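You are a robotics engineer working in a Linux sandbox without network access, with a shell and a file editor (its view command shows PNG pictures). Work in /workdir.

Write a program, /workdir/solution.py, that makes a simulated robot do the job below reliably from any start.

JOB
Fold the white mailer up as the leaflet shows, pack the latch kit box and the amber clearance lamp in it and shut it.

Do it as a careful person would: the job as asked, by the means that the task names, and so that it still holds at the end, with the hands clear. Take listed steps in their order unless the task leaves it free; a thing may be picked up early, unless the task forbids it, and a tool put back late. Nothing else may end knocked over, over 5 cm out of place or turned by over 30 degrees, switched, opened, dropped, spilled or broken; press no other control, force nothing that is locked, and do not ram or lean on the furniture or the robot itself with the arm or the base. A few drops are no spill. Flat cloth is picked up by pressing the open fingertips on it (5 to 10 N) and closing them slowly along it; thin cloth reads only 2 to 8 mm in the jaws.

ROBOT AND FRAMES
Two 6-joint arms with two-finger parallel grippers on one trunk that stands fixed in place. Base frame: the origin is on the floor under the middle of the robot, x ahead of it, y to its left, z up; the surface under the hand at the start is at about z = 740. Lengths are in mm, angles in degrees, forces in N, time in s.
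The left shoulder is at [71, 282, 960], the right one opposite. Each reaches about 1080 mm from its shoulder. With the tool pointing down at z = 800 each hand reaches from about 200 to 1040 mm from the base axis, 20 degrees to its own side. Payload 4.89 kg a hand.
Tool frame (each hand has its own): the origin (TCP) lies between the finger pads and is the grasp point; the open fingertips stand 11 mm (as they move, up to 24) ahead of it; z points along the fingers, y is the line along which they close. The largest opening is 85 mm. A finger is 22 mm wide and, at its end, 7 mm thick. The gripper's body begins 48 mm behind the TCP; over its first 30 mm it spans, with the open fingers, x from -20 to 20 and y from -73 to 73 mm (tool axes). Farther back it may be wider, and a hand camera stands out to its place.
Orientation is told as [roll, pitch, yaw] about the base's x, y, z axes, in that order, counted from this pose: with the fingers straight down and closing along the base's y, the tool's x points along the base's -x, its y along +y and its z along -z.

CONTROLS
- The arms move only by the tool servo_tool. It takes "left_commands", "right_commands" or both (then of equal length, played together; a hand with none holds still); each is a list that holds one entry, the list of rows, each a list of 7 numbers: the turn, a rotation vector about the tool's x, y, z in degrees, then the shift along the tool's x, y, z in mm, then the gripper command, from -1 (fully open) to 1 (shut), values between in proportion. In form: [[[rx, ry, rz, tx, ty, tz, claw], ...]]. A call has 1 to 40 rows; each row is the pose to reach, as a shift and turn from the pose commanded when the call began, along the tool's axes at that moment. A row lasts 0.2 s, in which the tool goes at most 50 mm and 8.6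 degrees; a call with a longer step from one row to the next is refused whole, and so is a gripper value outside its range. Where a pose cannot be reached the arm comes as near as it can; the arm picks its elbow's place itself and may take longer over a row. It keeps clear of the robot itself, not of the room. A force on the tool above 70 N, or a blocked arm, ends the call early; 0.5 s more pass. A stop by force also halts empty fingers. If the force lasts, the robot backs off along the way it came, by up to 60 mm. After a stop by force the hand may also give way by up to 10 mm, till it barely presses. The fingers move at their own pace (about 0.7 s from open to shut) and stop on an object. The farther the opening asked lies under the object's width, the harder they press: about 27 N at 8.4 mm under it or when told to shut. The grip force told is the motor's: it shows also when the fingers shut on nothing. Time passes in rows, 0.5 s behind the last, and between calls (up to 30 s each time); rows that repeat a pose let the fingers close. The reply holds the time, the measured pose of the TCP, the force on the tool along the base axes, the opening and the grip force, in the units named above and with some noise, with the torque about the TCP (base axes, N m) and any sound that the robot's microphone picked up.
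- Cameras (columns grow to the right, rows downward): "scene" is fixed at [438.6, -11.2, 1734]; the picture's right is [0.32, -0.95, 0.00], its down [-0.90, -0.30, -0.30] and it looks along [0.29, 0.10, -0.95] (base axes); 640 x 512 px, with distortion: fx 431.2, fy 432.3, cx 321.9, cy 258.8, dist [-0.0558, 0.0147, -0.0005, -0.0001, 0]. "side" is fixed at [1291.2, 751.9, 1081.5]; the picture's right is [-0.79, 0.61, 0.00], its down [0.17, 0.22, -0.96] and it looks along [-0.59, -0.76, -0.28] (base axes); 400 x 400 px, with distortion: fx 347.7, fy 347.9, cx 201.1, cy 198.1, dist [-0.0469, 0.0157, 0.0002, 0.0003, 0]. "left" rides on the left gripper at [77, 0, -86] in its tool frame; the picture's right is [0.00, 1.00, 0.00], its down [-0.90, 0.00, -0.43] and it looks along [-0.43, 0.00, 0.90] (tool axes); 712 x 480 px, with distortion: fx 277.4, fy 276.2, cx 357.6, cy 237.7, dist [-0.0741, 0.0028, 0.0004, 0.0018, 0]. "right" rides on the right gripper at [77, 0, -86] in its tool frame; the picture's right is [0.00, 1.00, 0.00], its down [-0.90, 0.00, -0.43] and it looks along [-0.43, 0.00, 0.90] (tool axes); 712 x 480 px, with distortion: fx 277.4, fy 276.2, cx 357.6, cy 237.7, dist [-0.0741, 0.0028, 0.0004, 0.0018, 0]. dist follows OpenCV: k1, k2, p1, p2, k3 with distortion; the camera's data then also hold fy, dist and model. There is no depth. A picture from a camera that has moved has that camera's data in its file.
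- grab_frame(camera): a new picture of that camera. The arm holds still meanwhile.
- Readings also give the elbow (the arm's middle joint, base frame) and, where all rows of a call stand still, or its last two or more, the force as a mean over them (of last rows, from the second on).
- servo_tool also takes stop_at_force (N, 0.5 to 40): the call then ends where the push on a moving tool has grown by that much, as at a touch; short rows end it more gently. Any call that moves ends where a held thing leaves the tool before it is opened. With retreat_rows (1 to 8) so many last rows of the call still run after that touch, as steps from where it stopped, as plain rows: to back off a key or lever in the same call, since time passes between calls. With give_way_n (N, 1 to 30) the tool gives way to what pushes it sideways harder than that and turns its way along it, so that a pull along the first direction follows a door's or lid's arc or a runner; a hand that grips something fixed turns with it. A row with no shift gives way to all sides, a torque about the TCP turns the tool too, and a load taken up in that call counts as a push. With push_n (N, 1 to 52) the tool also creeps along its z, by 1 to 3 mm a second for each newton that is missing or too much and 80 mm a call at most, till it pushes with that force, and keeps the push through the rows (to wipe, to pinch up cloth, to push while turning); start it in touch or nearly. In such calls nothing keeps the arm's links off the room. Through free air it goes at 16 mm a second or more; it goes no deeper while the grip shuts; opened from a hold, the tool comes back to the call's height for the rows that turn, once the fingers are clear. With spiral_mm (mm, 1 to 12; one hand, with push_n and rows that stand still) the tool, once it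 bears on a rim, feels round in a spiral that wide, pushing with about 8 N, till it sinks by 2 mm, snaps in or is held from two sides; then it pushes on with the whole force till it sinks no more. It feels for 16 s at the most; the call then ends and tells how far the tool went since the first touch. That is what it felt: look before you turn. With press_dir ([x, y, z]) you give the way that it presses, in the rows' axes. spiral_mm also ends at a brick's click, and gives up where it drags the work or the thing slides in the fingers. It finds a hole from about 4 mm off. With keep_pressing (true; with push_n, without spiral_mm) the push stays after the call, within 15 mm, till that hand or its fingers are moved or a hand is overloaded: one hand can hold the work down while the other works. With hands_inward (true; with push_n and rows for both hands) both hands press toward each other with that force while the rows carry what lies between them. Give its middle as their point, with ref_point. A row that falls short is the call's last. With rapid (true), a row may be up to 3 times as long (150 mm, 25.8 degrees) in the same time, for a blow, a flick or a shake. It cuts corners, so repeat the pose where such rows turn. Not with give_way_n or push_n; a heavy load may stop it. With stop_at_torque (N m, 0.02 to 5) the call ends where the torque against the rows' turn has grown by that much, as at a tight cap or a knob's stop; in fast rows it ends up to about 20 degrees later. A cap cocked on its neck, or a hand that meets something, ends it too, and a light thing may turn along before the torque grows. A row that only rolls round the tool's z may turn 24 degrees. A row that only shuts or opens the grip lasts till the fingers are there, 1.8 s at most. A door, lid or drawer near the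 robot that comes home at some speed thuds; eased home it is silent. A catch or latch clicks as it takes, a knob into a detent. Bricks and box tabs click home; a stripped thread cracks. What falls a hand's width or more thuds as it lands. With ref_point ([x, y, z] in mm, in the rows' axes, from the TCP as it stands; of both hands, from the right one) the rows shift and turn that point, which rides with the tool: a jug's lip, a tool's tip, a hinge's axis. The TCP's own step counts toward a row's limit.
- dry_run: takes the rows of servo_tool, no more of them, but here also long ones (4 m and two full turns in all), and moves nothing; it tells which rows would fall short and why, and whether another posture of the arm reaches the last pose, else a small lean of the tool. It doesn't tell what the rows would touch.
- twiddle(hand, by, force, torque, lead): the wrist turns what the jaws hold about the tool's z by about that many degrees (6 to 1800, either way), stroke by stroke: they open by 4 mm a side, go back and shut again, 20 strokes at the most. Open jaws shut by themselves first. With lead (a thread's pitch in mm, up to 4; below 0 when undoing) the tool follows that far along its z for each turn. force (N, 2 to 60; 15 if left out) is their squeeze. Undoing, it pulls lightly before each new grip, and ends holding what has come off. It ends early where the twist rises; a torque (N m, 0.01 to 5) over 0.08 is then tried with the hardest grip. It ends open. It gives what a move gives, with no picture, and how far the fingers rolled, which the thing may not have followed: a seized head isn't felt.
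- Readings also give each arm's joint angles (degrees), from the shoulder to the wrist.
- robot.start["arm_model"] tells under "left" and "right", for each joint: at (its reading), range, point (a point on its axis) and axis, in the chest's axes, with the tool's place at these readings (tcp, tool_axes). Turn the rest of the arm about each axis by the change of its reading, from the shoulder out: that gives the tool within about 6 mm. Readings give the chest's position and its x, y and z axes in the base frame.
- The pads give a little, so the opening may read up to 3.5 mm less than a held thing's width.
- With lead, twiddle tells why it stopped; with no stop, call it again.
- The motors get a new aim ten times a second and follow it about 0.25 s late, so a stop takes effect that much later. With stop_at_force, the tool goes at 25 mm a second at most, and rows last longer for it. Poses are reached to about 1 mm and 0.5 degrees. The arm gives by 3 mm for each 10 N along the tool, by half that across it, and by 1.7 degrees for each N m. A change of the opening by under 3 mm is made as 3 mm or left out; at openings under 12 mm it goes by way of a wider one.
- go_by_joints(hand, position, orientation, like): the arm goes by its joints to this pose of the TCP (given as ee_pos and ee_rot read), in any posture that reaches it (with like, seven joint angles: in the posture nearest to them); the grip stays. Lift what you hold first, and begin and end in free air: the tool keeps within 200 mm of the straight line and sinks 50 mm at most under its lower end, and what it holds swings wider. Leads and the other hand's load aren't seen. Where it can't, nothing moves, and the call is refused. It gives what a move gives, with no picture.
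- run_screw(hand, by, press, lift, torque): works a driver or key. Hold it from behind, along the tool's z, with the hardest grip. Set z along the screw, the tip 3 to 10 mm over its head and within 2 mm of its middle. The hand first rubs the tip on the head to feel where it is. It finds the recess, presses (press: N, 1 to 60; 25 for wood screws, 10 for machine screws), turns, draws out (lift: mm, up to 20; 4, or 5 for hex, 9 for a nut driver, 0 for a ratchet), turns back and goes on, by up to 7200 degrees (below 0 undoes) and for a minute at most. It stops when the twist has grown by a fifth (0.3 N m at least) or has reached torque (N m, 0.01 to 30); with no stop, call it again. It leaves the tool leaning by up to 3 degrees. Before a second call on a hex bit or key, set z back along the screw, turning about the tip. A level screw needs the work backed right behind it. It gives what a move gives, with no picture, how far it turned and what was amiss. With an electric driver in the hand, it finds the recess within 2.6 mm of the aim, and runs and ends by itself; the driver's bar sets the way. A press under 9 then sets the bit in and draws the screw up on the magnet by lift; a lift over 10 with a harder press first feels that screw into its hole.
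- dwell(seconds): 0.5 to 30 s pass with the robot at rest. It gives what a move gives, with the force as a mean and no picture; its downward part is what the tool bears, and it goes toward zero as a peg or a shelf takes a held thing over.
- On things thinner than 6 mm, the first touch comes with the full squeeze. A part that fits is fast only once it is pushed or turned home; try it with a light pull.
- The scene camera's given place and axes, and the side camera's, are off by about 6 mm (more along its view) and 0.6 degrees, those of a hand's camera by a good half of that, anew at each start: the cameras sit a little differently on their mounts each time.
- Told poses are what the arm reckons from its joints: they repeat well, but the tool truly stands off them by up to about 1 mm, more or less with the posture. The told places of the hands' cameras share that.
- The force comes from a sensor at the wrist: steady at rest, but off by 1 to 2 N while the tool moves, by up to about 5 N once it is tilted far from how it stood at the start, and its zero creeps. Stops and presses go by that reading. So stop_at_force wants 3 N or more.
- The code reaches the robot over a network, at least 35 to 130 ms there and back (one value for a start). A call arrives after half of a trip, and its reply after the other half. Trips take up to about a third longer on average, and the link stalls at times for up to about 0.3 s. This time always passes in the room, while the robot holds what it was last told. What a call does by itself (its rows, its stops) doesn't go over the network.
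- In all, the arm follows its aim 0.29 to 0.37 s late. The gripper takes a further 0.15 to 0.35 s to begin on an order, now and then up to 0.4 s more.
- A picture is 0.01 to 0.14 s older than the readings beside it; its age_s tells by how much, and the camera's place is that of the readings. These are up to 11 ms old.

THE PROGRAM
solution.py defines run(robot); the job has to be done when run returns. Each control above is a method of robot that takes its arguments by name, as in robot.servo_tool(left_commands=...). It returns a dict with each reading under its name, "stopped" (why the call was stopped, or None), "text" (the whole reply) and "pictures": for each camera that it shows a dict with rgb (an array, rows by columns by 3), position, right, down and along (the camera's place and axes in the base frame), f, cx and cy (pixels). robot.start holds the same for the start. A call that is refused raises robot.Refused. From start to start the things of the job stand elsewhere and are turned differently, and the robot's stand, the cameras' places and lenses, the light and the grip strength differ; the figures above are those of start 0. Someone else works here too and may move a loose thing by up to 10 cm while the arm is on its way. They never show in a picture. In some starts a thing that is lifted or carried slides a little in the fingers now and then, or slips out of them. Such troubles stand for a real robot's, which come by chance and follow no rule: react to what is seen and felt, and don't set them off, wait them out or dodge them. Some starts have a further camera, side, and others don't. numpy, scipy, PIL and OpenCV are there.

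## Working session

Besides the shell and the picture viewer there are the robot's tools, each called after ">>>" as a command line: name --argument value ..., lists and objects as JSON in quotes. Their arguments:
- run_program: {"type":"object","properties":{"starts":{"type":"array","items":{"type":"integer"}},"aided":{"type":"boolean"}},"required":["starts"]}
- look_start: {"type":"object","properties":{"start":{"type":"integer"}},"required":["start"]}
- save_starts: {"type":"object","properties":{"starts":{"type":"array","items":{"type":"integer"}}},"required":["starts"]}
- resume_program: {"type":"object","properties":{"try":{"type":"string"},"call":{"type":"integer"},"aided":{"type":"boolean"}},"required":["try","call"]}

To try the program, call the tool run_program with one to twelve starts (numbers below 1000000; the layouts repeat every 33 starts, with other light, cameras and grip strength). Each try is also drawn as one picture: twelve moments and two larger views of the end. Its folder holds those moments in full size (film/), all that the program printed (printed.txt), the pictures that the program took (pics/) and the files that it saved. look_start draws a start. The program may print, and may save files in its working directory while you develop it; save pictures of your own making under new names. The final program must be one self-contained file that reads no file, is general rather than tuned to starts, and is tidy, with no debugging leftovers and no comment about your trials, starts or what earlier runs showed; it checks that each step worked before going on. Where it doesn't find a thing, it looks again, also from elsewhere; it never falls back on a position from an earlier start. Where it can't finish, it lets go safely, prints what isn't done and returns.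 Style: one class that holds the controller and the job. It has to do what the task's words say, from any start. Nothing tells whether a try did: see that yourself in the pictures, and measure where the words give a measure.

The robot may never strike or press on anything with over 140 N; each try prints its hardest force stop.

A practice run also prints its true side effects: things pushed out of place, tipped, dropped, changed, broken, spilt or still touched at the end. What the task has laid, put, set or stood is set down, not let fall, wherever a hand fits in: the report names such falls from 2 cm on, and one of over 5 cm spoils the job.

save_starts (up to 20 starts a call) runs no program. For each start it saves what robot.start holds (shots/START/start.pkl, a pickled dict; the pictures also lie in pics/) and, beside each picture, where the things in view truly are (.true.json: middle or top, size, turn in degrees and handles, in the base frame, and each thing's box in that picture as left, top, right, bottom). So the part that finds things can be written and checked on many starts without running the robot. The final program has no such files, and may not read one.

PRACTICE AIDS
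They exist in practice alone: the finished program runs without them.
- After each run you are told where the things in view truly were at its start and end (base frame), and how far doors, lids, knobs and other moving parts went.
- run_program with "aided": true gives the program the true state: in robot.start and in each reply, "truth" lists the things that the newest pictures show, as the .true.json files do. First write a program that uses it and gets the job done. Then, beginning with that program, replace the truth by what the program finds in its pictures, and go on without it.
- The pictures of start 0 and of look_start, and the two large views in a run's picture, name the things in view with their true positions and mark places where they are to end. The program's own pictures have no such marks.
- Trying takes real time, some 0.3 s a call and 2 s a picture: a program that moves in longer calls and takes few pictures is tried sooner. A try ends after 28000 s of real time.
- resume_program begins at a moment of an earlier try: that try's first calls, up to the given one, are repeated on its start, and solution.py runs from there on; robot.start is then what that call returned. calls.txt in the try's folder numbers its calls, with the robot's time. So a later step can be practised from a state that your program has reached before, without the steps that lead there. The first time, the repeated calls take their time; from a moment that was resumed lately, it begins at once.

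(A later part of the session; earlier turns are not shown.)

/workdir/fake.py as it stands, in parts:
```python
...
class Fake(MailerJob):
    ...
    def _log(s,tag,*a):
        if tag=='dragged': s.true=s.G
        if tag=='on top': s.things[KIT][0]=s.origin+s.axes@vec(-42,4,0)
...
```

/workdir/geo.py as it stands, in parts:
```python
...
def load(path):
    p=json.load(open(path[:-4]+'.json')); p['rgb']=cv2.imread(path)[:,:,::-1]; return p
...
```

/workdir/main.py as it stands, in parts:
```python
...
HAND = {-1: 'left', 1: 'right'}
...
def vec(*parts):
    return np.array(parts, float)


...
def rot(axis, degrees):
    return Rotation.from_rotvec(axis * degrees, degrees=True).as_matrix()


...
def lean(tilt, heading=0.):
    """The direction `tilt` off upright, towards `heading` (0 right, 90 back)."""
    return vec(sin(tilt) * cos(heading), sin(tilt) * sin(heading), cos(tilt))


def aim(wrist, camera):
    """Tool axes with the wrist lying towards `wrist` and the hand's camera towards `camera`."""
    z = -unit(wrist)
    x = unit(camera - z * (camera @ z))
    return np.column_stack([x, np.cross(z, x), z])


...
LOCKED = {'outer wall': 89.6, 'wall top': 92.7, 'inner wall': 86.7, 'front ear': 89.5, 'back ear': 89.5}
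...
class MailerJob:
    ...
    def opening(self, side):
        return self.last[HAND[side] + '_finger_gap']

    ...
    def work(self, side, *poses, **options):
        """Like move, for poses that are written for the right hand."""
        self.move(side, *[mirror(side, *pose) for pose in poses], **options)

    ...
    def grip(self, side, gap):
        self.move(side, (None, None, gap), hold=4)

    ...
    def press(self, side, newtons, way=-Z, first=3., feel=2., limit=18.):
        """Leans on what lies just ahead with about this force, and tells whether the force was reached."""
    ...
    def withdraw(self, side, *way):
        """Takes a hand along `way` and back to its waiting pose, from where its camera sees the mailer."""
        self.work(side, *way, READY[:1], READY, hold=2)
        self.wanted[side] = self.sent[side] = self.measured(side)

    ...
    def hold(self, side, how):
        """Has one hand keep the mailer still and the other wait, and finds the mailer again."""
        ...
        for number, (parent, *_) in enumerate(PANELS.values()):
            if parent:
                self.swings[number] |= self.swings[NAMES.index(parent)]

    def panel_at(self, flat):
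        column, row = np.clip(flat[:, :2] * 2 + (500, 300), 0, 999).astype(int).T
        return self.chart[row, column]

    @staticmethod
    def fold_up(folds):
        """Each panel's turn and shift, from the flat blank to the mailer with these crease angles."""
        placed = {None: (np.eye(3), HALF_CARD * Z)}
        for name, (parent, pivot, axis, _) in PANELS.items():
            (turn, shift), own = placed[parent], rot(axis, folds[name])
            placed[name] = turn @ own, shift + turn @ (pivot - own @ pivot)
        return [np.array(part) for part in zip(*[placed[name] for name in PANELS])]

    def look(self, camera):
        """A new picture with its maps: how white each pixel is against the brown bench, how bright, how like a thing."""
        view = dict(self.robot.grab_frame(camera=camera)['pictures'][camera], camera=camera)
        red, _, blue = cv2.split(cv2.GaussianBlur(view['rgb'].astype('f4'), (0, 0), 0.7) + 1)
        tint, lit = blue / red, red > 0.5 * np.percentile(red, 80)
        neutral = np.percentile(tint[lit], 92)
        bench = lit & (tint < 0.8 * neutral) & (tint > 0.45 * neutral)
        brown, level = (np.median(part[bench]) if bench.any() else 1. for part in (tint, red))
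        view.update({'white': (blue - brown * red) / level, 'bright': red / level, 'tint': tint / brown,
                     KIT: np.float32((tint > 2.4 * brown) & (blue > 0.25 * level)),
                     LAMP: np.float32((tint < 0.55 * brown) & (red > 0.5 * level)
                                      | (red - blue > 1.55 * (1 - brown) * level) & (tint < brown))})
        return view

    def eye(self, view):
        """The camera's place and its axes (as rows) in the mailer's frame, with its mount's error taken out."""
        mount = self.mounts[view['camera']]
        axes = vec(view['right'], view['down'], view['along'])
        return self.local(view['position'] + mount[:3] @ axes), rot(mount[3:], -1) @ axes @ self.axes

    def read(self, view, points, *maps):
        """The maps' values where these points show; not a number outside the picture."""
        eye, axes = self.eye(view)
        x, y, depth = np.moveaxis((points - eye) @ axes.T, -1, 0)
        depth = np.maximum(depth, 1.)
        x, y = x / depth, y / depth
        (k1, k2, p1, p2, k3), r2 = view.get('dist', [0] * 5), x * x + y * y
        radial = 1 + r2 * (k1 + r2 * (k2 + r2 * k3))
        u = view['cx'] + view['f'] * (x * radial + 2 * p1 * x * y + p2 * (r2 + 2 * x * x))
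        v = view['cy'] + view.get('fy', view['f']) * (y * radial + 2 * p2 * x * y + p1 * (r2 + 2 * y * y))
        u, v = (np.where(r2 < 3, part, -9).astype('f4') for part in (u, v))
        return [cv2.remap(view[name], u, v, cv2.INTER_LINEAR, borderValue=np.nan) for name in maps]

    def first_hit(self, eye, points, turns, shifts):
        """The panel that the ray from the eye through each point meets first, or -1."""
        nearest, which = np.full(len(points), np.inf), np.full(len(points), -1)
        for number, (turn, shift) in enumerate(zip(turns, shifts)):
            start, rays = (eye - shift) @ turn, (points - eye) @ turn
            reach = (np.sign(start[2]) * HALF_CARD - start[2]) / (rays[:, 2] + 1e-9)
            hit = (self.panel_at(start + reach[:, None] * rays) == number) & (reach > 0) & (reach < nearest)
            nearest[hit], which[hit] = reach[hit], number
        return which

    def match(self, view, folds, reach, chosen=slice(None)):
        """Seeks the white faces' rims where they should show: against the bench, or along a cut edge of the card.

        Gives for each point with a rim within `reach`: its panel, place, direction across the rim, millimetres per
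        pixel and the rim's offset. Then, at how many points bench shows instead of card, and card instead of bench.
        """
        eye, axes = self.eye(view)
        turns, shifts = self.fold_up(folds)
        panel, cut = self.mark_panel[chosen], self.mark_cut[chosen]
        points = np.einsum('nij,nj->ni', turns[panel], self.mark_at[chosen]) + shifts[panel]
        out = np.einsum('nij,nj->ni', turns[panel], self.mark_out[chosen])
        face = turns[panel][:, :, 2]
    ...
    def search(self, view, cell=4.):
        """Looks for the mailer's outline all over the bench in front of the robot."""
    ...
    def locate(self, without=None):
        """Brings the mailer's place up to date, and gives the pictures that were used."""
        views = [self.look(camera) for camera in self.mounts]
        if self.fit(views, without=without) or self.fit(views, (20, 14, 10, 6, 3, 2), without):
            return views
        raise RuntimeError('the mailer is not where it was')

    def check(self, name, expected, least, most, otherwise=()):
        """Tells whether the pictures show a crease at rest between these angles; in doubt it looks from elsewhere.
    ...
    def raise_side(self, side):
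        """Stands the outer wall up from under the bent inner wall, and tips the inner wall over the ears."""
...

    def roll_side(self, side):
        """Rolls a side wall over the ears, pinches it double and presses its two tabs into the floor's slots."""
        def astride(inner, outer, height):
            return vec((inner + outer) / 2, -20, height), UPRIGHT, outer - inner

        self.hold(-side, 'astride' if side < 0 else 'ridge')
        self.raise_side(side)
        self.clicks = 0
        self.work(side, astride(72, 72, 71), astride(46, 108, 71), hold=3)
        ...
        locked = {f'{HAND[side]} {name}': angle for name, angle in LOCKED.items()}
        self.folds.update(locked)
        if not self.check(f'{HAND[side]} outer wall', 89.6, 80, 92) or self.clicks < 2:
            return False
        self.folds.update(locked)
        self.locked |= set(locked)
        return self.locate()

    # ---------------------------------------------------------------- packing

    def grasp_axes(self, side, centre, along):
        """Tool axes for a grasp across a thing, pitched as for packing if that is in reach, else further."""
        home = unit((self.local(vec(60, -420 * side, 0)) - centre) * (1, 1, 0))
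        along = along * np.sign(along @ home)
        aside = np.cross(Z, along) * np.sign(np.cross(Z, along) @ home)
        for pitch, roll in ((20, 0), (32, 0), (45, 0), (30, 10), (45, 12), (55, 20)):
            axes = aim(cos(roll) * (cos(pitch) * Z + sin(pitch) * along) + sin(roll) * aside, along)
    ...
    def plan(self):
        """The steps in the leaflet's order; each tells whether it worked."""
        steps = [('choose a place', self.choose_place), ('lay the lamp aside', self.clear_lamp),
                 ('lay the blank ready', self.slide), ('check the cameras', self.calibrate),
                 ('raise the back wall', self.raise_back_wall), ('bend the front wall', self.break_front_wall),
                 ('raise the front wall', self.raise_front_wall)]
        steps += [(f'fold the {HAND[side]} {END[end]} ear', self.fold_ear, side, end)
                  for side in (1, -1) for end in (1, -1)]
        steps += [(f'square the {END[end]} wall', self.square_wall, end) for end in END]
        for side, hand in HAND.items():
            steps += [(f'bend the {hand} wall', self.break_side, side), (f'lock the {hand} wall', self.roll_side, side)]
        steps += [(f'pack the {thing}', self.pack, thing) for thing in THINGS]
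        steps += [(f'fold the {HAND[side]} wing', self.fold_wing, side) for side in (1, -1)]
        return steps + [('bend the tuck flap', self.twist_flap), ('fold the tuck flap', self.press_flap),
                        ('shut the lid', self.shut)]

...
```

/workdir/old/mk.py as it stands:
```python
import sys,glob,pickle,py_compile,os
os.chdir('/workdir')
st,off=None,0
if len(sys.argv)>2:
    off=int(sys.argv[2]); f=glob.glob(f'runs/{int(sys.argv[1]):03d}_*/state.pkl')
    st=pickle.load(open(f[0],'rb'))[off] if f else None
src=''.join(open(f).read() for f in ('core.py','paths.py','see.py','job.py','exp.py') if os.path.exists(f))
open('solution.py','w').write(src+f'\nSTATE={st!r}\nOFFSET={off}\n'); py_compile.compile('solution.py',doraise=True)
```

```bash
cd /workdir && for r in 048_start5 048_start7 061_start15 061_start9 061_start10; do echo "--- $r"; grep -v "left the tool" runs/$r/dev.txt | sed -n '/bend the right wall/,/pack the latch/p' | awk '{print} /FAILED/{exit}' | cut -c1-130 | grep -v "over\|fit "; done; diff <(sed -n '/def raise_side/,/def grasp_axes/p' main_048.py) <(sed -n '/def raise_side/,/def grasp_axes/p' main.py)
```

```text
--- 048_start5
== bend the right wall #289 t=572
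   held l [-97.2 -12.7  62.1] F[-0.7 -2.4 21.3] g50.9 
   edge -1.1 -0.2
   edge l [-96.9 -12.6  62.1] F[-0.5 -1.2 20.9] g50.9 r [230.2  -0.5   0.1] F[ 9.3 -0.3  0.2] g0.0 
   arc l [-97.  -12.6  62.1] F[-0.3 -1.1 21. ] g50.9 r [195.4  -0.5  55.1] F[ 2.6 -0.4  1.2] g0.0 
   scan right inner wall: 20.0 lead 40 true 21.4 RFear=86/83
== lock the right wall #325 t=624
   under l [-96.6 -13.2  62. ] F[-0.8 -1.  21.1] g50.9 r [206.5 -19.5   7.1] F[ 3.2 -0.9  2.7] g0.0 
   outer l [-97.6 -12.8  62. ] F[-2.2 -1.  20.2] g50.9 r [ 99.1 -20.3  54.8] F[ 3.1 -0.1  1.9] g0.0 
   top l [-99.4 -12.5  61.8] F[-7.5 -1.  20.3] g51.2 r [ 78.2 -19.3  70. ] F[3.  0.2 4.9] g0.0 
   open l [-99.2 -12.5  61.8] F[-7.3 -0.8 20.1] g51.2 r [ 76.6 -19.5  70.1] F[-0.2 -1.4  1.3] g62.4 
   down l [-98.8 -12.3  61.9] F[-5.9 -0.8 20.6] g51.2 r [ 82.3 -19.   25. ] F[-1.4 -1.4  2.7] g27.2 
   shut l [-97.3 -12.2  61.8] F[-2.2 -0.6 19.9] g50.9 r [ 91.3 -19.9  29.4] F[ 2.3  0.6 -1.6] g9.3 
   ** heard: click, click
   home l [-96.7 -12.2  61.8] F[-1.1  0.7 19.2] g50.9 r [ 84.8 -19.5  63.9] F[ 0.3 -4.5 24.7] g0.0 
   scan right outer wall: 87.0 lead 24 true None 
== pack the latch kit box #355 t=685
--- 048_start7
== bend the right wall #275 t=511
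   held l [-97.3 -14.2  62.8] F[-1.7 -4.3 21.2] g51.6 
   edge 3.3 0.1
   edge l [-96.1 -13.8  63. ] F[-2.3 -1.3 20.5] g51.3 r [234.4  -0.7   1. ] F[9.4 1.2 0.9] g0.0 
   arc l [-96.2 -13.8  62.9] F[-2.4 -1.5 20.4] g51.3 r [199.3  -0.5  55.3] F[2.5 0.8 1.7] g0.0 
   scan right inner wall: 20.0 lead 50 true 8.6 RIwall=9/23
== lock the right wall #306 t=552
   under l [-96.2 -14.8  62.9] F[-2.3 -1.  20. ] g51.3 r [206.1 -20.5   6.5] F[-1.8 -0.6  0.7] g0.0 
   outer l [-97.2 -14.6  62.7] F[-4.7 -0.8 19.5] g51.3 r [ 98.6 -20.4  55.3] F[-0.3  0.6  0. ] g0.0 
   top l [-96.1 -14.6  62.7] F[-2.7 -0.5 19.5] g51.3 r [ 78.3 -20.5  70.5] F[3.4 0.2 3.6] g0.0 
   open l [-96.1 -14.6  62.7] F[-2.5 -0.8 19.7] g51.3 r [ 77.  -20.4  70.7] F[ 0.2 -0.1  2.2] g62.1 
   down l [-96.1 -14.6  62.6] F[-2.5 -0.6 19.4] g51.3 r [ 81.9 -20.5  25.3] F[-1.5  1.1  2. ] g27.3 
   shut l [-96.7 -14.4  62.5] F[-4.  -0.3 19.2] g51.3 r [ 90.6 -20.5  30. ] F[ 1.7 -0.5 -2.1] g9.2 
   home l [-96.  -14.5  62.5] F[-2.6  1.2 17.6] g51.3 r [ 84.6 -20.5  66.5] F[ 2.6 -3.2 36.5] g0.0 
   down l [-96.1 -14.4  62.5] F[-2.2 -0.3 18.9] g51.3 r [ 82.3 -20.8  25.4] F[0.9 1.1 2.7] g27.3 
   shut l [-96.8 -14.2  62.4] F[-4.5 -0.1 18.6] g51.3 r [ 90.1 -20.5  30.1] F[ 2.7  0.1 -1.2] g9.2 
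   home l [-96.2 -14.4  62.4] F[-3.1  2.1 16.9] g51.3 r [ 84.6 -20.1  66.6] F[ 3.6 -5.2 39.1] g0.0 
   down l [-96.2 -14.2  62.4] F[-3.1  0.  19. ] g51.3 r [ 82.  -20.8  25.6] F[0.9 0.8 1. ] g27.5 
   shut l [-97.5 -13.9  62.1] F[-6.4 -0.2 18.6] g51.3 r [ 90.1 -20.7  29.9] F[ 0.8  1.7 -3.7] g9.2 
   ** heard: click, click
   home l [-96.1 -14.1  62.5] F[-2.9  2.1 17.1] g51.3 r [ 84.7 -20.6  64. ] F[ 1.8 -4.3 23.9] g0.0 
   scan right outer wall: 87.0 lead 31 true None 
== pack the latch kit box #372 t=672
--- 061_start15
== bend the right wall #305 t=573
   held l [-14.9 -15.1   3.8] F[-2.2 -5.5 29. ] g0.0 
   edge -2.0 -0.0 0.0
   edge l [-14.9 -15.2   3.8] F[-2.7 -4.4 28.7] g0.0 r [229.3  -0.1   0.8] F[8.4 2.1 0. ] g0.0 
   arc l [-15.  -15.1   3.8] F[-2.5 -3.9 28.6] g0.0 r [193.9  -0.6  54.9] F[ 2.2 -0.4  1. ] g0.0 
   scan right inner wall: 22.5 lead 42 true None RFear=86/82
== lock the right wall #340 t=620
   held l [-95.1 -12.7  63.6] F[-2.1 -4.1 23.3] g51.9 
   under l [-95.5 -13.   63.6] F[-2.  -3.5 23.2] g51.9 r [206.5 -19.6   8.3] F[ 1.1  0.5 -2.5] g0.0 
   outer l [-96.1 -12.7  63. ] F[-3.2 -2.3 23. ] g51.7 r [ 98.6 -19.5  55.6] F[ 2.   1.1 -3.1] g0.0 
   top l [-96.7 -12.5  63.1] F[-4.8 -1.2 22. ] g51.7 r [ 77.8 -19.3  70.7] F[0.7 1.2 4.7] g0.0 
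   open l [-96.6 -12.4  63.1] F[-4.5 -1.4 21.9] g51.7 r [ 77.  -19.8  70.9] F[ 0.  -0.4  1.4] g62.0 
   down l [-96.5 -12.4  63.1] F[-4.4 -1.1 21.8] g51.7 r [ 82.5 -19.4  26.8] F[-1.4  0.4  2.3] g26.7 
   shut l [-96.  -12.6  63.3] F[-2.9 -0.8 21.5] g51.7 r [ 90.8 -20.   30.9] F[ 3.5 -0.4 -1. ] g9.7 
   ** heard: click, click
   home l [-95.3 -12.9  63.3] F[-1.7 -0.8 20.7] g51.7 r [ 85.4 -19.5  63.9] F[ 0.8 -3.8 24.4] g0.0 
   scan right outer wall: 87.0 lead 37 true None 
== pack the latch kit box #386 t=701
--- 061_start9
== bend the right wall #316 t=598
   held l [-14.6 -16.4   2.7] F[-2.7 -7.3 28.4] g0.0 
   edge -1.5 0.1 0.0
   edge l [-15.2 -16.3   2.7] F[-2.2 -5.8 28. ] g0.0 r [229.8  -1.    0.1] F[8.9 0.8 0.1] g0.0 
   arc l [-15.2 -16.1   2.7] F[-2.7 -5.4 28.1] g0.0 r [195.3  -0.9  55.1] F[2.6 1.2 0.9] g0.0 
   scan right inner wall: 22.5 lead 44 true None 
== lock the right wall #351 t=645
   held l [-96.4 -13.1  60.9] F[-4.7 -1.9 22.3] g53.2 
   under l [-97.3 -12.7  60.9] F[-5.6 -3.1 23.2] g52.8 r [205.2 -20.2   7.5] F[ 3.3 -0.2  1.3] g0.0 
   outer l [-97.3 -12.5  60.8] F[-4.4 -2.6 23. ] g52.4 r [ 98.3 -19.9  56.3] F[ 4.2 -0.3  0.1] g0.0 
   top l [-98.  -12.2  60.8] F[-6.6 -1.6 22. ] g52.8 r [ 77.3 -19.7  70.7] F[0.6 0.6 4.6] g0.0 
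   open l [-97.9 -12.2  60.8] F[-6.  -1.9 22. ] g52.8 r [ 77.1 -19.5  71.4] F[0.5 0.3 0.7] g62.8 
   down l [-97.3 -11.9  61.1] F[-5.5 -3.4 24.3] g52.0 r [ 82.1 -20.7  26.2] F[-0.8  0.7  2. ] g27.1 
   shut l [-96.3 -11.8  60.7] F[-4.1 -2.1 24.5] g53.2 r [ 88.6 -20.3  31.5] F[-3.1  0.7 -1.1] g17.6 
   home l [-95.2 -12.2  60.6] F[-1.5 -0.4 23.3] g52.4 r [ 84.1 -20.2  66.8] F[ 1.4 -5.9 34. ] g0.0 
   down l [-96.6 -11.7  61.5] F[-5.1 -2.2 26.9] g52.8 r [ 82.4 -19.6  30.5] F[ 2.  -0.3 11.6] g45.6 
   shut l [-95.8 -11.5  61.6] F[-3.3 -1.8 27. ] g52.4 r [ 90.2 -19.6  32.7] F[ 0.1 -0.2  3.3] g42.4 
   home l [-95.6 -11.6  61.5] F[-3.  -0.9 25.7] g52.0 r [ 84.8 -19.3  59.5] F[ 3.1 -4.5 35.3] g0.0 
   down l [-95.6 -11.3  61.3] F[-2.3 -1.5 26.4] g52.4 r [ 81.8 -20.4  25.6] F[-2.2  0.6  1.9] g26.8 
   shut l [-96.  -11.2  61.3] F[-3.8 -1.2 26.1] g52.4 r [ 91.4 -20.2  30.9] F[ 4.9 -1.4 -0.1] g3.1 
   home l [-95.4 -11.3  61.3] F[-2.3 -0.5 25.6] g52.4 r [ 85.4 -19.2  54.8] F[ 1.6 -2.7 27. ] g0.0 
   scan right outer wall: 9.9 lead -98 true None RIwall=46/87 RWtop=55/93
   scan right outer wall: 9.9 lead -138 true None RIwall=46/87 RWtop=55/93
  FAILED roll_side (1,)
--- 061_start10
== bend the right wall #307 t=576
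   held l [-14.4 -16.9   3.5] F[-2.3 -7.1 26.5] g0.0 
   edge -2.1 0.1 0.0
   edge l [-14.4 -16.6   3.2] F[-2.4 -4.9 26. ] g0.0 r [229.4  -0.5   0.9] F[11.  -0.1  0.3] g0.0 
   arc l [-14.6 -16.5   3.3] F[-2.7 -4.7 26.3] g0.0 r [193.7  -0.7  55.9] F[ 1.6 -1.6  1.1] g0.0 
   scan right inner wall: 22.5 lead 49 true None RFear=86/83
== lock the right wall #343 t=623
   held l [-94.8 -14.4  63. ] F[-3.7 -4.7 23.6] g52.4 
   under l [-95.1 -14.   63.1] F[-3.5 -3.5 24. ] g52.0 r [205.5 -19.3   6.9] F[-2.2  0.8 -0.1] g0.0 
   outer l [-95.6 -13.5  62.9] F[-4.7 -2.1 23. ] g52.0 r [ 97.8 -18.8  55. ] F[-0.6  0.9 -0.3] g0.0 
   top l [-97.8 -13.5  62.8] F[-11.4  -1.2  21.1] g52.0 r [ 77.1 -19.3  70.7] F[2.8 0.1 5.9] g0.0 
   open l [-97.5 -13.4  62.8] F[-10.4  -1.4  21.2] g52.0 r [ 75.9 -19.2  70.4] F[ 0.1 -0.6  1.4] g62.4 
   down l [-96.4 -13.   62.5] F[-6.2 -2.7 22.7] g50.0 r [ 82.  -19.6  26.1] F[-1.3 -0.1  1.9] g27.2 
   shut l [-95.6 -12.9  62.4] F[-5.4 -1.9 21.4] g50.0 r [ 91.  -20.1  31.3] F[ 2.7  1.1 -1.4] g9.2 
   home l [-95.2 -13.1  62.5] F[-3.8 -0.5 19.9] g49.6 r [ 85.1 -19.4  66.4] F[ 2.5 -4.9 37.5] g0.0 
   down l [-95.1 -12.7  62.4] F[-4.  -1.2 21.1] g50.0 r [ 82.8 -20.2  26.3] F[ 1.6 -0.3  1. ] g27.2 
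   shut l [-96.3 -12.4  62.4] F[-6.6 -1.6 21.5] g50.0 r [ 91.  -20.2  30.2] F[ 2.7  0.7 -3.7] g9.6 
   home l [-94.8 -12.5  62.3] F[-2.9  0.4 19.7] g49.6 r [ 82.2 -19.8  62.5] F[-5.2 -4.4 37.2] g0.0 
   down l [-96.3 -12.5  59.3] F[-6.4 -0.2 13.9] g49.6 r [ 85.8 -19.8  27.8] F[10.9  0.3  6.7] g28.8 
   shut l [-98.8 -12.3  59.2] F[-13.3  -0.   14.2] g50.0 r [ 93.8 -19.4  29.5] F[ 8.   0.9 -0.4] g9.2 
   home l [-99.5 -12.   59.1] F[-15.6   1.   13.5] g50.0 r [ 91.3 -20.4  42.9] F[15.3 -0.1 -0.6] g13.6 
   scan right outer wall: 39.8 lead -48 true None RIwall=66/87 RWtop=52/93
   scan right outer wall: 49.7 lead -72 true None RIwall=66/87 RWtop=52/93
  FAILED roll_side (1,)
```

```bash
cd /workdir && cat > rolls.py <<'E'
import sys,glob,re,pickle,numpy as np
for d in sorted(sum([glob.glob(f'runs/{int(r):03d}_*') for r in sys.argv[1:]],[])):
    try: L=open(d+'/dev.txt').read().split('== ')
    except: continue
    log=[e for e in pickle.load(open(d+'/log.pkl','rb')) if e['kind']=='fit']
    for b in L:
        m=re.match('lock the (\w+)',b)
        if not m: continue
        h=m[1][0]; b=b.split('FAILED')[0]; out=[]
        for l in b.splitlines():
            t=l.split()
            if t and t[0] in('down','shut','home'):
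                x=re.search(h+r' \[([^\]]*)\] F\[([^\]]*)\] g(\S+)',l); p=np.array(x[1].split(),float); F=np.array(x[2].split(),float)
                out.append({'down':f'g{float(x[3]):.0f}','shut':f'g{float(x[3]):.0f} x{abs(p[0]):.1f} F{F[0]*np.sign(p[0]):+.0f}','home':f'z{p[2]:.1f} |'}[t[0]])
            if 'click' in l: out.append('CLICK'*l.count('click'))
        # angles just before
        A={}
        for e in log:
            a=e['angles']
            if a.get(m[1]+' outer wall',0)>5 or e['folds'][m[1]+' outer wall']>5: break
            if e['folds'][m[1]+' inner wall']>5 or e['folds']['left front ear']>5: A.update(a)
        print(d[5:].replace('start',''),h,' '.join(f'{n}{A.get(k,0):.0f}' for n,k in(('F','front wall'),('B','back wall'),('fe',m[1]+' front ear'),('be',m[1]+' back ear'))),' '.join(out))
E
python3 rolls.py 47 48 61 2>&1 | cut -c1-150
```

```text
/workdir/rolls.py:7: SyntaxWarning: invalid escape sequence '\w'
  m=re.match('lock the (\w+)',b)
048_16 l F90 B91 fe87 be0 g27 g10 x90.1 F+2 CLICKCLICK z65.2 |
048_16 r F89 B90 fe87 be88 g27 g9 x90.1 F+2 CLICKCLICK z64.0 |
048_20 l F89 B90 fe87 be0 g27 g9 x90.9 F+2 CLICKCLICK z63.7 |
048_20 r F89 B90 fe85 be88 g29 g9 x92.0 F+5 CLICKCLICK z64.1 |
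048_23 l F90 B91 fe87 be0 g26 g9 x90.7 F+2 CLICKCLICK z66.5 |
048_23 r F89 B89 fe86 be87 g28 g9 x90.4 F+2 CLICKCLICK z64.6 |
048_3 l F89 B90 fe87 be0 g26 g9 x90.5 F+2 CLICKCLICK z65.3 |
048_3 r F89 B90 fe86 be88 g27 g9 x90.1 F+3 CLICKCLICK z65.4 |
048_30 l F89 B92 fe86 be0 g26 g9 x90.4 F+1 CLICKCLICK z64.8 |
048_30 r F89 B90 fe86 be88 g25 g9 x91.9 F+4 CLICKCLICK z60.1 |
048_4 l F89 B92 fe87 be0 g28 g9 x89.9 F-1 CLICKCLICK z65.6 |
048_4 r F89 B90 fe85 be88 g27 g9 x90.0 F+2 z66.3 | g28 g9 x90.0 F-3 CLICKCLICK z65.3 |
048_5 l F88 B91 fe87 be0 g27 g9 x89.7 F+0 CLICKCLICK z65.2 |
048_5 r F88 B90 fe86 be87 g27 g9 x91.3 F+2 CLICKCLICK z63.9 |
048_7 l F89 B90 fe88 be0 g26 g9 x90.8 F+2 CLICKCLICK z63.7 |
048_7 r F89 B90 fe86 be87 g27 g9 x90.6 F+2 z66.5 | g27 g9 x90.1 F+3 z66.6 | g28 g9 x90.1 F+1 CLICKCLICK z64.0 |
048_8 l F89 B90 fe89 be0 g27 g9 x89.0 F+1 z68.3 | g27 g9 x89.1 F-2 CLICKCLICK z65.6 |
048_8 r F88 B89 fe86 be87 g27 g9 x89.6 F-0 CLICKCLICK z63.7 |
061_10 l F89 B91 fe86 be0 g26 g9 x90.4 F+1 CLICKCLICK z65.6 |
061_10 r F89 B90 fe86 be87 g27 g9 x91.0 F+3 z66.4 | g27 g10 x91.0 F+3 z62.5 | g29 g9 x93.8 F+8 z42.9 |
061_11 l F89 B89 fe86 be0 g27 g9 x90.9 F+2 CLICKCLICK z65.5 |
061_11 r F89 B89 fe86 be88 g27 g18 x88.2 F-4 z64.9 | g84 g82 x88.1 F-3 z63.8 | g84 g82 x87.1 F-2 z63.9 |
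061_12 l F89 B91 fe87 be87 g27 g9 x89.9 F-0 CLICKCLICK z65.1 |
061_12 r F89 B90 fe86 be88 g65 g54 x91.8 F+5 z66.0 | g53 g51 x90.2 F+1 z59.2 | g28 g3 x90.3 F-0 z52.9 |
061_13 l F89 B90 fe88 be0 g27 g9 x89.2 F-0 z66.5 | g28 g9 x89.3 F+0 z66.7 | g28 g9 x89.6 F-0 z66.6 |
061_14 l F89 B92 fe87 be0 g27 g10 x90.8 F+3 CLICKCLICK z63.9 |
061_14 r F89 B90 fe85 be87 g28 g10 x89.7 F-1 z67.9 | g28 g10 x89.8 F-1 CLICKCLICK z63.9 |
061_15 l F89 B90 fe88 be0 g27 g9 x89.1 F+0 CLICKCLICK z66.0 |
061_15 r F89 B89 fe86 be87 g27 g10 x90.8 F+4 CLICKCLICK z63.9 |
061_17 l F90 B92 fe87 be0 g27 g10 x90.3 F+3 CLICKCLICK z63.2 |
061_17 r F89 B89 fe86 be87 g27 g10 x91.3 F+4 CLICKCLICK z64.6 |
061_9 l F89 B90 fe86 be88 g28 g9 x90.3 F+1 CLICKCLICK z63.3 |
061_9 r F88 B90 fe85 be87 g27 g18 x88.6 F-3 z66.8 | g46 g42 x90.2 F+0 z59.5 | g27 g3 x91.4 F+5 z54.8 |
```

```bash
cd /workdir && python3 - <<'E'
import pickle,glob,cv2,numpy as np
ims=[]
for n in (11,12,9,15):
    d=f'runs/061_start{n}'
    calls=open(d+'/calls.txt').read().splitlines()
    S=pickle.load(open(d+'/state.pkl','rb')); c=S['lock the right wall'][0]
    log=[e for e in pickle.load(open(d+'/log.pkl','rb')) if e['kind']=='fit']
    P=sorted(p for p in glob.glob(d+'/pics/*.png') if not p.split('/')[-1].startswith('000'))
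    es=[e for e in log if 15<e['folds']['right inner wall']<30 and e['folds']['right outer wall']<5]
    e=es[-1]
    print(n,c,{k:v for k,v in e['angles'].items() if 'ear' in k or k in('front wall','back wall') or 'right' in k}, e['truth'], e['origin'],e['yaw'])
    for i,cam in e['views'][:2]:
        im=cv2.imread(P[i]); ims.append(im)
cv2.imwrite('v/a.png',cv2.resize(np.vstack([np.hstack(ims[i:i+2]) for i in range(0,8,2)]),None,fx=.8,fy=.8,interpolation=cv2.INTER_AREA))
E
```

```text
11 330 {'left front ear': 90.0, 'left back ear': 90.0, 'front wall': 88.8, 'back wall': 89.1, 'right wing': 1.1, 'right inner wall': 23.2} [ 627.83221584    5.91234119 -104.68106642] [628.50446813   6.91092187 740.24368769] -104.70905299266614
12 331 {'left front ear': 90.0, 'left back ear': 90.0, 'front wall': 88.8, 'back wall': 90.1, 'right wing': 1.0, 'right inner wall': 24.0, 'right front ear': 86.1} [ 637.26511986   36.36521151 -104.21759873] [637.80411798  36.94134467 740.07581301] -104.34278998062318
9 351 {'left front ear': 90.0, 'left back ear': 90.0, 'front wall': 88.4, 'back wall': 90.1, 'right wing': 1.0, 'right inner wall': 22.7, 'right front ear': 84.6} [ 6.74958168e+02 -5.47948760e-02 -1.04995953e+02] [675.82986831   1.16425893 739.84728288] -104.66478868538067
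15 340 {'left front ear': 90.0, 'left back ear': 90.0, 'front wall': 88.6, 'back wall': 89.2, 'right wing': 1.1, 'right inner wall': 22.7} [ 651.95816848   -5.05479488 -104.99595281] [651.57920242  -4.71137916 739.89581714] -105.4807214432942
```

View /workdir/v/a.png

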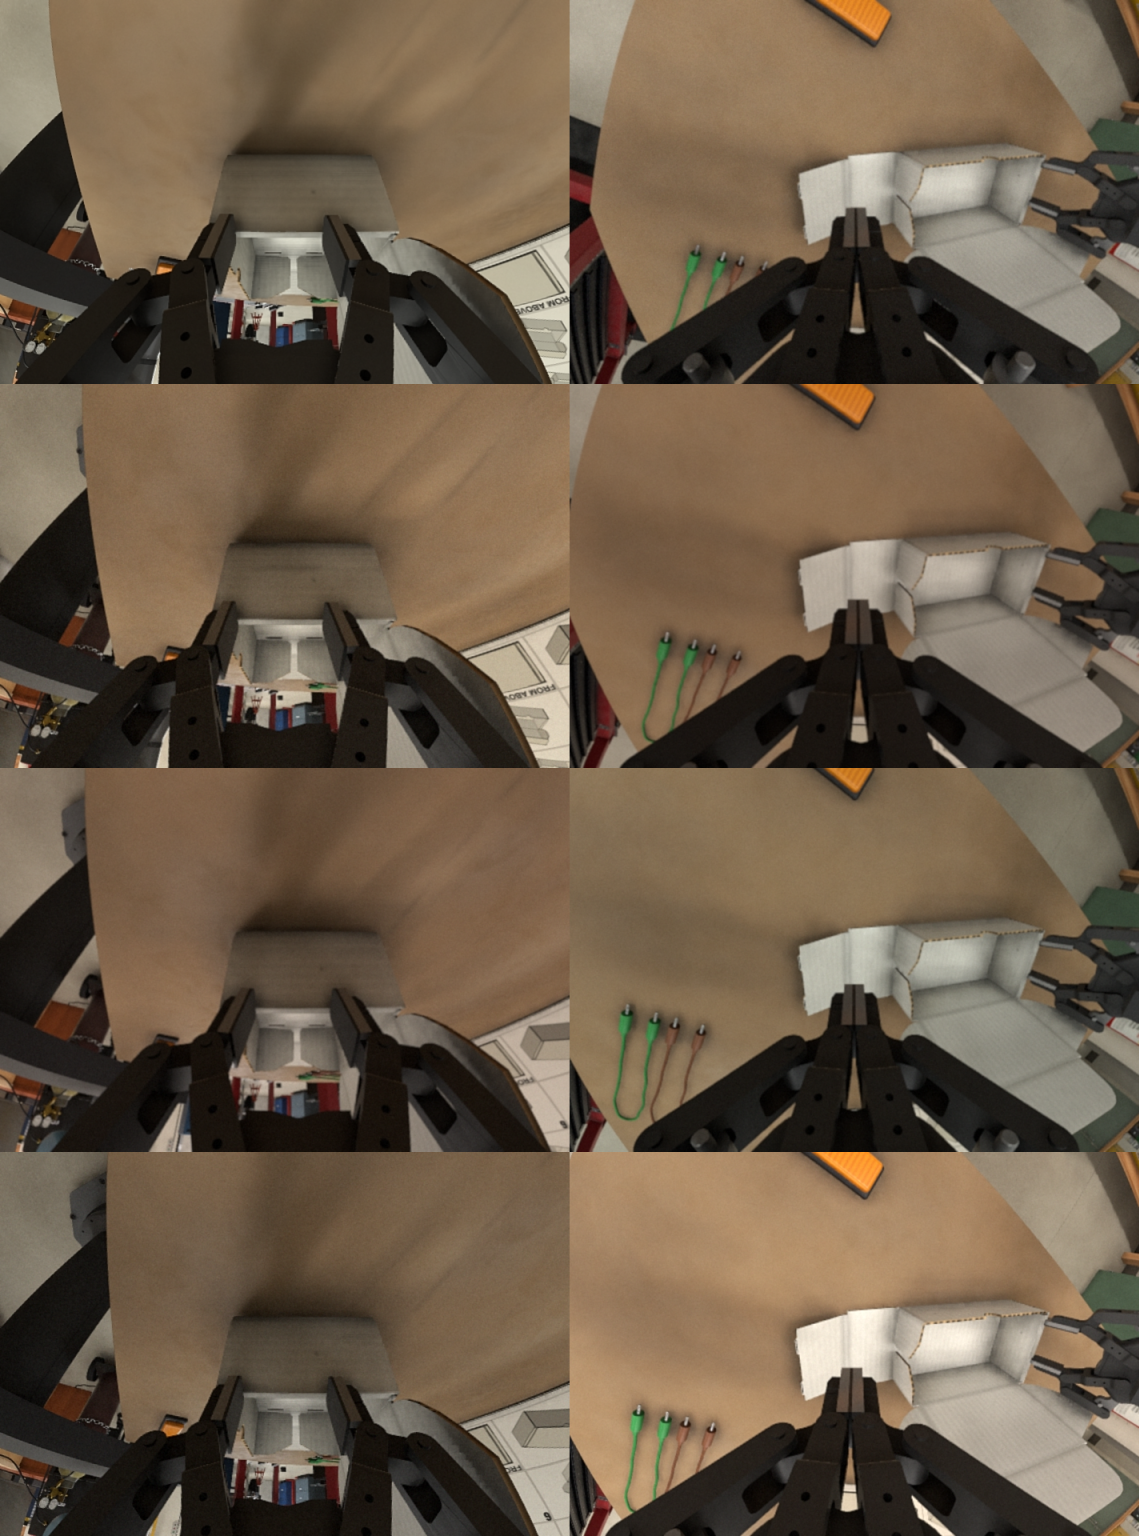

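```bash
cd /workdir && sed -i "s/re.match('lock/re.match(r'lock/" rolls.py && python3 mk.py 61/11 "lock the right" to="lock the right" tries=1 look
```

```text
resume 061_start11 330 lock the right wall
```

>>> resume_program --try "061_start11" --call 330 --aided true

```text
start 11: the program ran to its end; ended at 835 s after 149 calls; force stops 0; side effects: ml box left side is still touched; ml box left roll is still touched; picture: runs/062_start11/film.png
truly, at the start (base frame, mm): white mailer middle [743.0, 230.0, 741.0], turned -121.0 degrees; latch kit box middle [1018.0, 354.0, 749.0], turned -152.0 degrees; white mailer inside top [746.0, 228.0, 743.0], turned -121.0 degrees; amber clearance lamp middle [510.0, -43.0, 749.0], turned -125.0 degrees; white mailer right inner wall middle [643.0, 63.0, 741.0], turned to 0.0 degrees (shut 90.0, open 0.0); white mailer right wall top middle [661.0, 92.0, 741.0], turned to 0.0 degrees (shut 90.0, open 0.0); brown bullet plug middle [656.0, -301.0, 746.0], turned 45.0 degrees; brown bullet plug middle [634.0, -324.0, 746.0], turned 45.0 degrees; white mailer right outer wall middle [678.0, 122.0, 741.0], turned to -0.0 degrees (shut 90.0, open 0.0); green bullet plug middle [617.0, -340.0, 746.0], turned 45.0 degrees; green bullet plug middle [595.0, -363.0, 746.0], turned 45.0 degrees; white mailer right back ear middle [756.0, 89.0, 741.0], turned to 0.0 degrees (shut 90.0, open 0.0); white mailer right front ear middle [612.0, 175.0, 741.0], turned to -0.0 degrees (shut 90.0, open 0.0); white mailer front wall middle [669.0, 273.0, 741.0], turned to 0.0 degrees (shut 90.0, open 0.0); white mailer left front ear middle [729.0, 370.0, 741.0], turned to -0.0 degrees (shut 90.0, open 0.0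); white mailer right lid wing middle [834.0, 52.0, 741.0], turned to 0.0 degrees (shut 90.0, open 0.0)
truly, at the end (base frame, mm): white mailer middle [629.0, 2.0, 741.0], turned -105.0 degrees; latch kit box middle [1018.0, 354.0, 749.0], turned -152.0 degrees; white mailer inside top [633.0, 1.0, 743.0], turned -105.0 degrees; amber clearance lamp middle [386.0, -93.0, 749.0], turned -134.0 degrees; white mailer left wall top middle [652.0, 88.0, 804.0], turned to 92.7 degrees (shut 90.0, open 0.0); white mailer left outer wall middle [653.0, 92.0, 773.0], turned to 90.4 degrees (shut 90.0, open 0.0); white mailer left inner wall middle [651.0, 85.0, 773.0], turned to 86.6 degrees (shut 90.0, open 0.0); white mailer left lid wing middle [715.0, 88.0, 857.0], turned to 1.1 degrees (shut 90.0, open 0.0); white mailer front wall middle [577.0, 16.0, 773.0], turned to 90.9 degrees (shut 90.0, open 0.0); white mailer back wall middle [681.0, -12.0, 773.0], turned to 89.2 degrees (shut 90.0, open 0.0); white mailer lid middle [688.0, -14.0, 857.0], turned to -6.1 degrees (shut 90.0, open 0.0); white mailer right inner wall middle [595.0, -124.0, 808.0], turned to 41.2 degrees (shut 90.0, open 0.0); white mailer right wall top middle [591.0, -140.0, 779.0], turned to 49.4 degrees (shut 90.0, open 0.0); white mailer right lid wing middle [661.0, -115.0, 857.0], turned to 0.9 degrees (shut 90.0, open 0.0); white mailer right front ear middle [577.0, -77.0, 771.0], turned to 91.9 degrees (shut 90.0, open 0.0); white mailer tuck flap middle [697.0, -16.0, 936.0], turned to -0.0 degrees (shut 90.0, open 0.0)
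truly, parts that move: white mailer right inner wall turns from 90 (shut) to 0 (open) degrees: 0 at the start, -0.1 to 85.9 on the way, 41.2 at the end; white mailer right wall top turns from 90 (shut) to 0 (open) degrees: 0 at the start, 0 to 98.3 on the way, 49.4 at the end; white mailer right outer wall turns from 90 (shut) to 0 (open) degrees: -0 at the start, -0 to 90.4 on the way, 32.3 at the end; white mailer right back ear turns from 90 (shut) to 0 (open) degrees: 0 at the start, -41.3 to 169.6 on the way, 92.5 at the end; white mailer right front ear turns from 90 (shut) to 0 (open) degrees: -0 at the start, -35.2 to 169.9 on the way, 91.9 at the end; white mailer front wall turns from 90 (shut) to 0 (open) degrees: 0 at the start, 0 to 150.3 on the way, 90.9 at the end; white mailer left front ear turns from 90 (shut) to 0 (open) degrees: -0 at the start, -35.2 to 145.8 on the way, 89.5 at the end; white mailer right lid wing turns from 90 (shut) to 0 (open) degrees: 0 at the start, 0 to 1.5 on the way, 0.9 at the end
  FAILED roll_side (1,)
Not done: lock the right wall
```

```bash
cd /workdir && grep -v "left the tool" runs/062_start11/dev.txt | cut -c1-220; ls runs/062_start11/pics/*.png | xargs -n1 basename | tr '\n' ' '
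```

```text
== lock the right wall #330 t=620
   held l [-95.6 -13.5  62.9] F[-2.2 -3.7 22.7] g53.1 
   under l [-95.7 -13.4  62.9] F[-1.6 -3.4 22.6] g53.1 r [205.9 -20.1   7.5] F[-0.   0.1 -0.1] g0.0 RFear=86/82 ROwall=3/0
   over l [-95.8 -13.3  62.8] F[-2.3 -3.1 22.3] g53.1 r [120.6 -20.2 112.9] F[-0.1  0.2 -0.3] g0.0 RFear=86/82 RIwall=39/23 ROwall=57/0 RWtop=8/0
   outer l [-96.2 -13.1  62.7] F[-2.8 -2.2 21.7] g53.1 r [ 98.7 -20.3  56.2] F[ 0.2  0.6 -1.2] g0.0 RBear=89/86 RFear=89/82 ROwall=89/0
   top l [-97.1 -12.5  62.8] F[-5.7 -1.2 20.7] g53.6 r [ 77.4 -20.1  70.5] F[1.3 1.4 3.6] g0.0 RBear=90/86 RFear=90/82 RIwall=36/23 ROwall=90/0 RWtop=52/0
   open l [-97.  -12.4  62.8] F[-5.6 -1.4 20.7] g53.6 r [ 76.8 -20.4  71.5] F[0.2 0.1 1.1] g62.1 RBear=89/86 RFear=89/82 RIwall=43/23 ROwall=81/0 RWtop=55/0
   down l [-96.8 -12.4  62.7] F[-4.7 -1.2 20.7] g53.6 r [ 82.4 -20.2  26.6] F[-0.9  0.9  1.9] g27.5 RBear=89/86 RFear=89/82 RIwall=57/23 ROwall=89/0 RWtop=98/0
   shut l [-95.1 -12.4  62.5] F[-1.  -1.2 20.5] g53.1 r [ 88.2 -20.2  32.4] F[-5.2  0.8 -0.9] g17.6 RFear=89/82 RIwall=86/23 ROwall=89/0 RWtop=82/0
   home l [-94.2 -13.5  62.6] F[ 1.2  0.7 19.1] g52.5 r [ 83.8 -19.9  64.9] F[-0.7 -4.4 35.2] g0.0 RBear=98/86 RFear=98/82 RIwall=70/23 ROwall=61/0 RWtop=48/0
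   down l [-94.6 -13.   62.3] F[ 0.7 -0.  19.4] g52.8 r [ 80.3 -17.8  31.8] F[-4.9  5.2 11. ] g84.5 RFear=145/82 RIwall=51/23 ROwall=50/0 RWtop=68/0
   shut l [-94.4 -13.3  62.2] F[ 0.8 -0.7 19.1] g52.8 r [ 87.9 -19.1  36.6] F[-2.3  2.5  9.5] g82.4 RBear=83/86 RFear=145/82 RIwall=54/23 ROwall=36/0 RWtop=69/0
   home l [-95.  -12.9  61.7] F[-3.2 -1.8 19.7] g53.1 r [ 85.7 -20.2  64.2] F[ 8.7 -3.2 41.7] g9.1 RBear=105/86 RFear=106/82 RIwall=40/23 ROwall=40/0 RWtop=82/0
   down l [-95.1 -12.4  61.6] F[-2.3 -2.3 20.6] g53.1 r [ 81.3 -19.9  24.5] F[-0.2  0.3  0.7] g27.2 RBear=134/86 RFear=149/82 RIwall=76/23 ROwall=30/0 RWtop=93/0
   shut l [-95.  -12.3  61.6] F[-2.1 -2.1 20.8] g53.1 r [ 88.7 -20.6  30.6] F[ 0.1  0.3 -0.3] g0.0 RBear=128/86 RFear=128/82 RIwall=76/23 ROwall=27/0 RWtop=93/0
   home l [-94.9 -12.7  61.6] F[-2.  -0.8 19.2] g53.1 r [ 83.5 -18.8  60. ] F[ 3.8 -1.2 33.6] g0.0 Fwall=91/88 RBear=92/86 RFear=112/82 RIwall=45/23 ROwall=33/0 RWtop=54/0
   fit [629.7   2.3] -105.1 moved [ 3.8  2.1 -0.4] n 396/2 sd 0.33 ERR [-0.5  0.6] -0.1
   scan right outer wall: 29.8 lead -76 true 32.3 RFear=92/89 RIwall=41/87 ROwall=32/90 RWtop=49/93
   scan right outer wall: 29.8 lead -107 true 32.3 RFear=92/89 RIwall=41/87 ROwall=32/90 RWtop=49/93
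  FAILED roll_side (1,)
Not done: lock the right wall
== END #479 t=835
375_scene.png 378_left.png 379_right.png 380_scene.png 389_left.png 390_right.png 391_scene.png 395_scene.png 396_side.png 397_left.png 398_right.png 400_scene.png 401_side.png 402_left.png 403_right.png 407_scene.png 408_side.png 409_left.png 410_right.png 412_scene.png 413_side.png 414_left.png 415_right.png 417_scene.png 418_side.png 419_left.png 420_right.png 423_scene.png 424_side.png 425_left.png 426_right.png 428_scene.png 429_side.png 430_left.png 431_right.png 445_scene.png 446_side.png 447_left.png 448_right.png 453_scene.png 454_side.png 455_left.png 456_right.png 459_scene.png 460_side.png 461_left.png 462_right.png 480_scene.png 481_side.png 482_left.png 483_right.png 488_scene.png 489_side.png 490_left.png 491_right.png 493_scene.png 494_side.png 495_left.png 496_right.png 512_scene.png 513_side.png 514_left.png 515_right.png 520_left.png 521_right.png 522_scene.png 524_right.png 
```

```bash
cd /workdir && python3 - <<'E'
import cv2,numpy as np
d='runs/062_start11/pics/'
def crop(n,box,size=(520,390)):
    im=cv2.imread(d+n+'.png'); x0,y0,x1,y1=box
    c=cv2.resize(im[y0:y1,x0:x1],size,interpolation=cv2.INTER_CUBIC); cv2.putText(c,n,(5,18),0,.6,(0,0,255),2); return c
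rows=[np.hstack([crop(f'{k}_left',(270,260,450,395)) for k in (425,430,447)]),np.hstack([crop(f'{k}_right',(116,40,596,400)) for k in (426,431,448)])]
cv2.imwrite('v/a.png',np.vstack(rows))
E
```

```text
(no output)
```

View /workdir/v/a.png

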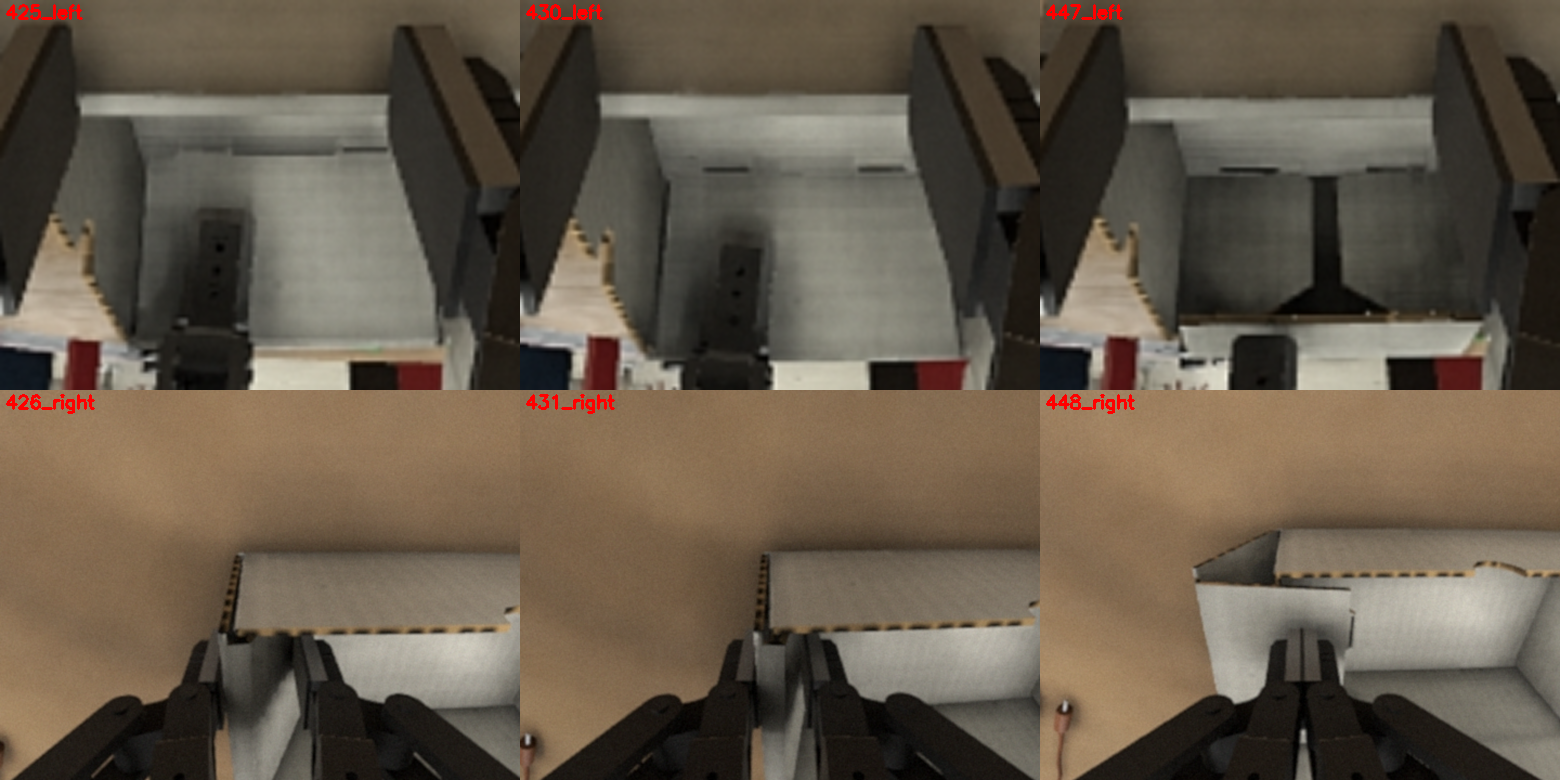

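```bash
cd /workdir && cp main.py old/main_061.py && python3 - <<'E'
s=open('main.py').read()
a=s.index('    def roll_side(self, side):'); b=s.index('    # ---------------------------------------------------------------- packing')
s=s[:a]+'''    @staticmethod
    def astride(inner, outer, height, drop=0.):
        """The fingertips at these x, on either side of the right wall, with the outer one lower by `drop`."""
        axes = rot(X, 5) @ aim(lean(np.degrees(np.arctan2(drop, outer - inner))), -Y)
        return vec((inner + outer) / 2, -20, height - drop / 2), axes, np.hypot(outer - inner, drop)

    def double_side(self, side):
        """Turns the inner wall down while one finger backs the outer wall, and pinches both close to the floor."""
        if self.folds[f'{HAND[side]} outer wall'] < 80:
            self.raise_side(side)
            way = [(76, 76, 70.5), (76, 102, 70, -2), (74, 100, 70, 10), (50, 97, 66, 10), (50, 97, 46)]
        else:
            way = [(56, 106, 100), (56, 102, 56)]
            self.work(side, self.astride(160, 210, 120), self.astride(*way[0]))
        for pose in way + [(60, 96, 36), (66, 96, 12)]:
            self.work(side, self.astride(*pose), step=3, hold=1)
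            self._log('way', 1)
        self._log('down')
        for _ in range(3):
            if self.opening(side) > self.gap[side] + 8:
                break
            self.work(side, self.astride(81, 95.5, 13), step=1)
            self.work(side, self.astride(90, 90, 14), hold=4)
            self._log('shut', 1)
            if self.opening(side) < 12:
                self.work(side, self.astride(90, 90, 12), self.astride(78, 102, 12), hold=2)
                self.withdraw(side, self.astride(78, 102, 100))
                return
            self.work(side, self.astride(70, 96, 12), step=2, hold=2)
        self.grip(side, min(85, self.opening(side) + 14))
        self.withdraw(side, (vec(100, -20, 140),))

    def lock_side(self, side):
        """Rolls a side wall over the ears and presses its two tabs into the floor's slots, where they click."""
        name, locked = f'{HAND[side]} outer wall', {f'{HAND[side]} {name}': angle for name, angle in LOCKED.items()}
        sprung = {f'{HAND[side]} wall top': 50, f'{HAND[side]} inner wall': 44}
        self.hold(-side, 'astride' if side < 0 else 'ridge')
        self.clicks = 0
        self.double_side(side)
        self.folds.update(locked)
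        if not self.check(name, 89.6, 80, 92, sprung):
            return False
        self.work(side, self.astride(86, 86, 110), self.astride(86, 86, 80))
        self.work(side, self.astride(86, 86, 70), step=5)
        self.press(side, 26, first=2.)
        if self.clicks < 2:
            self.press(side, 10, limit=5.)
        self._log('home', 1)
        self.withdraw(side, self.astride(86, 86, 100))
        if not self.check(name, 89.6, 80, 92, sprung) or self.clicks < 2:
            return False
        self.folds.update(locked)
        self.locked |= set(locked)
        return self.locate()

'''+s[b:]
s=s.replace('self.roll_side, side','self.lock_side, side')
open('main.py','w').write(s)
E
python3 mk.py 61/11 "lock the right" to="lock the right" tries=1 look
```

```text
resume 061_start11 330 lock the right wall
```

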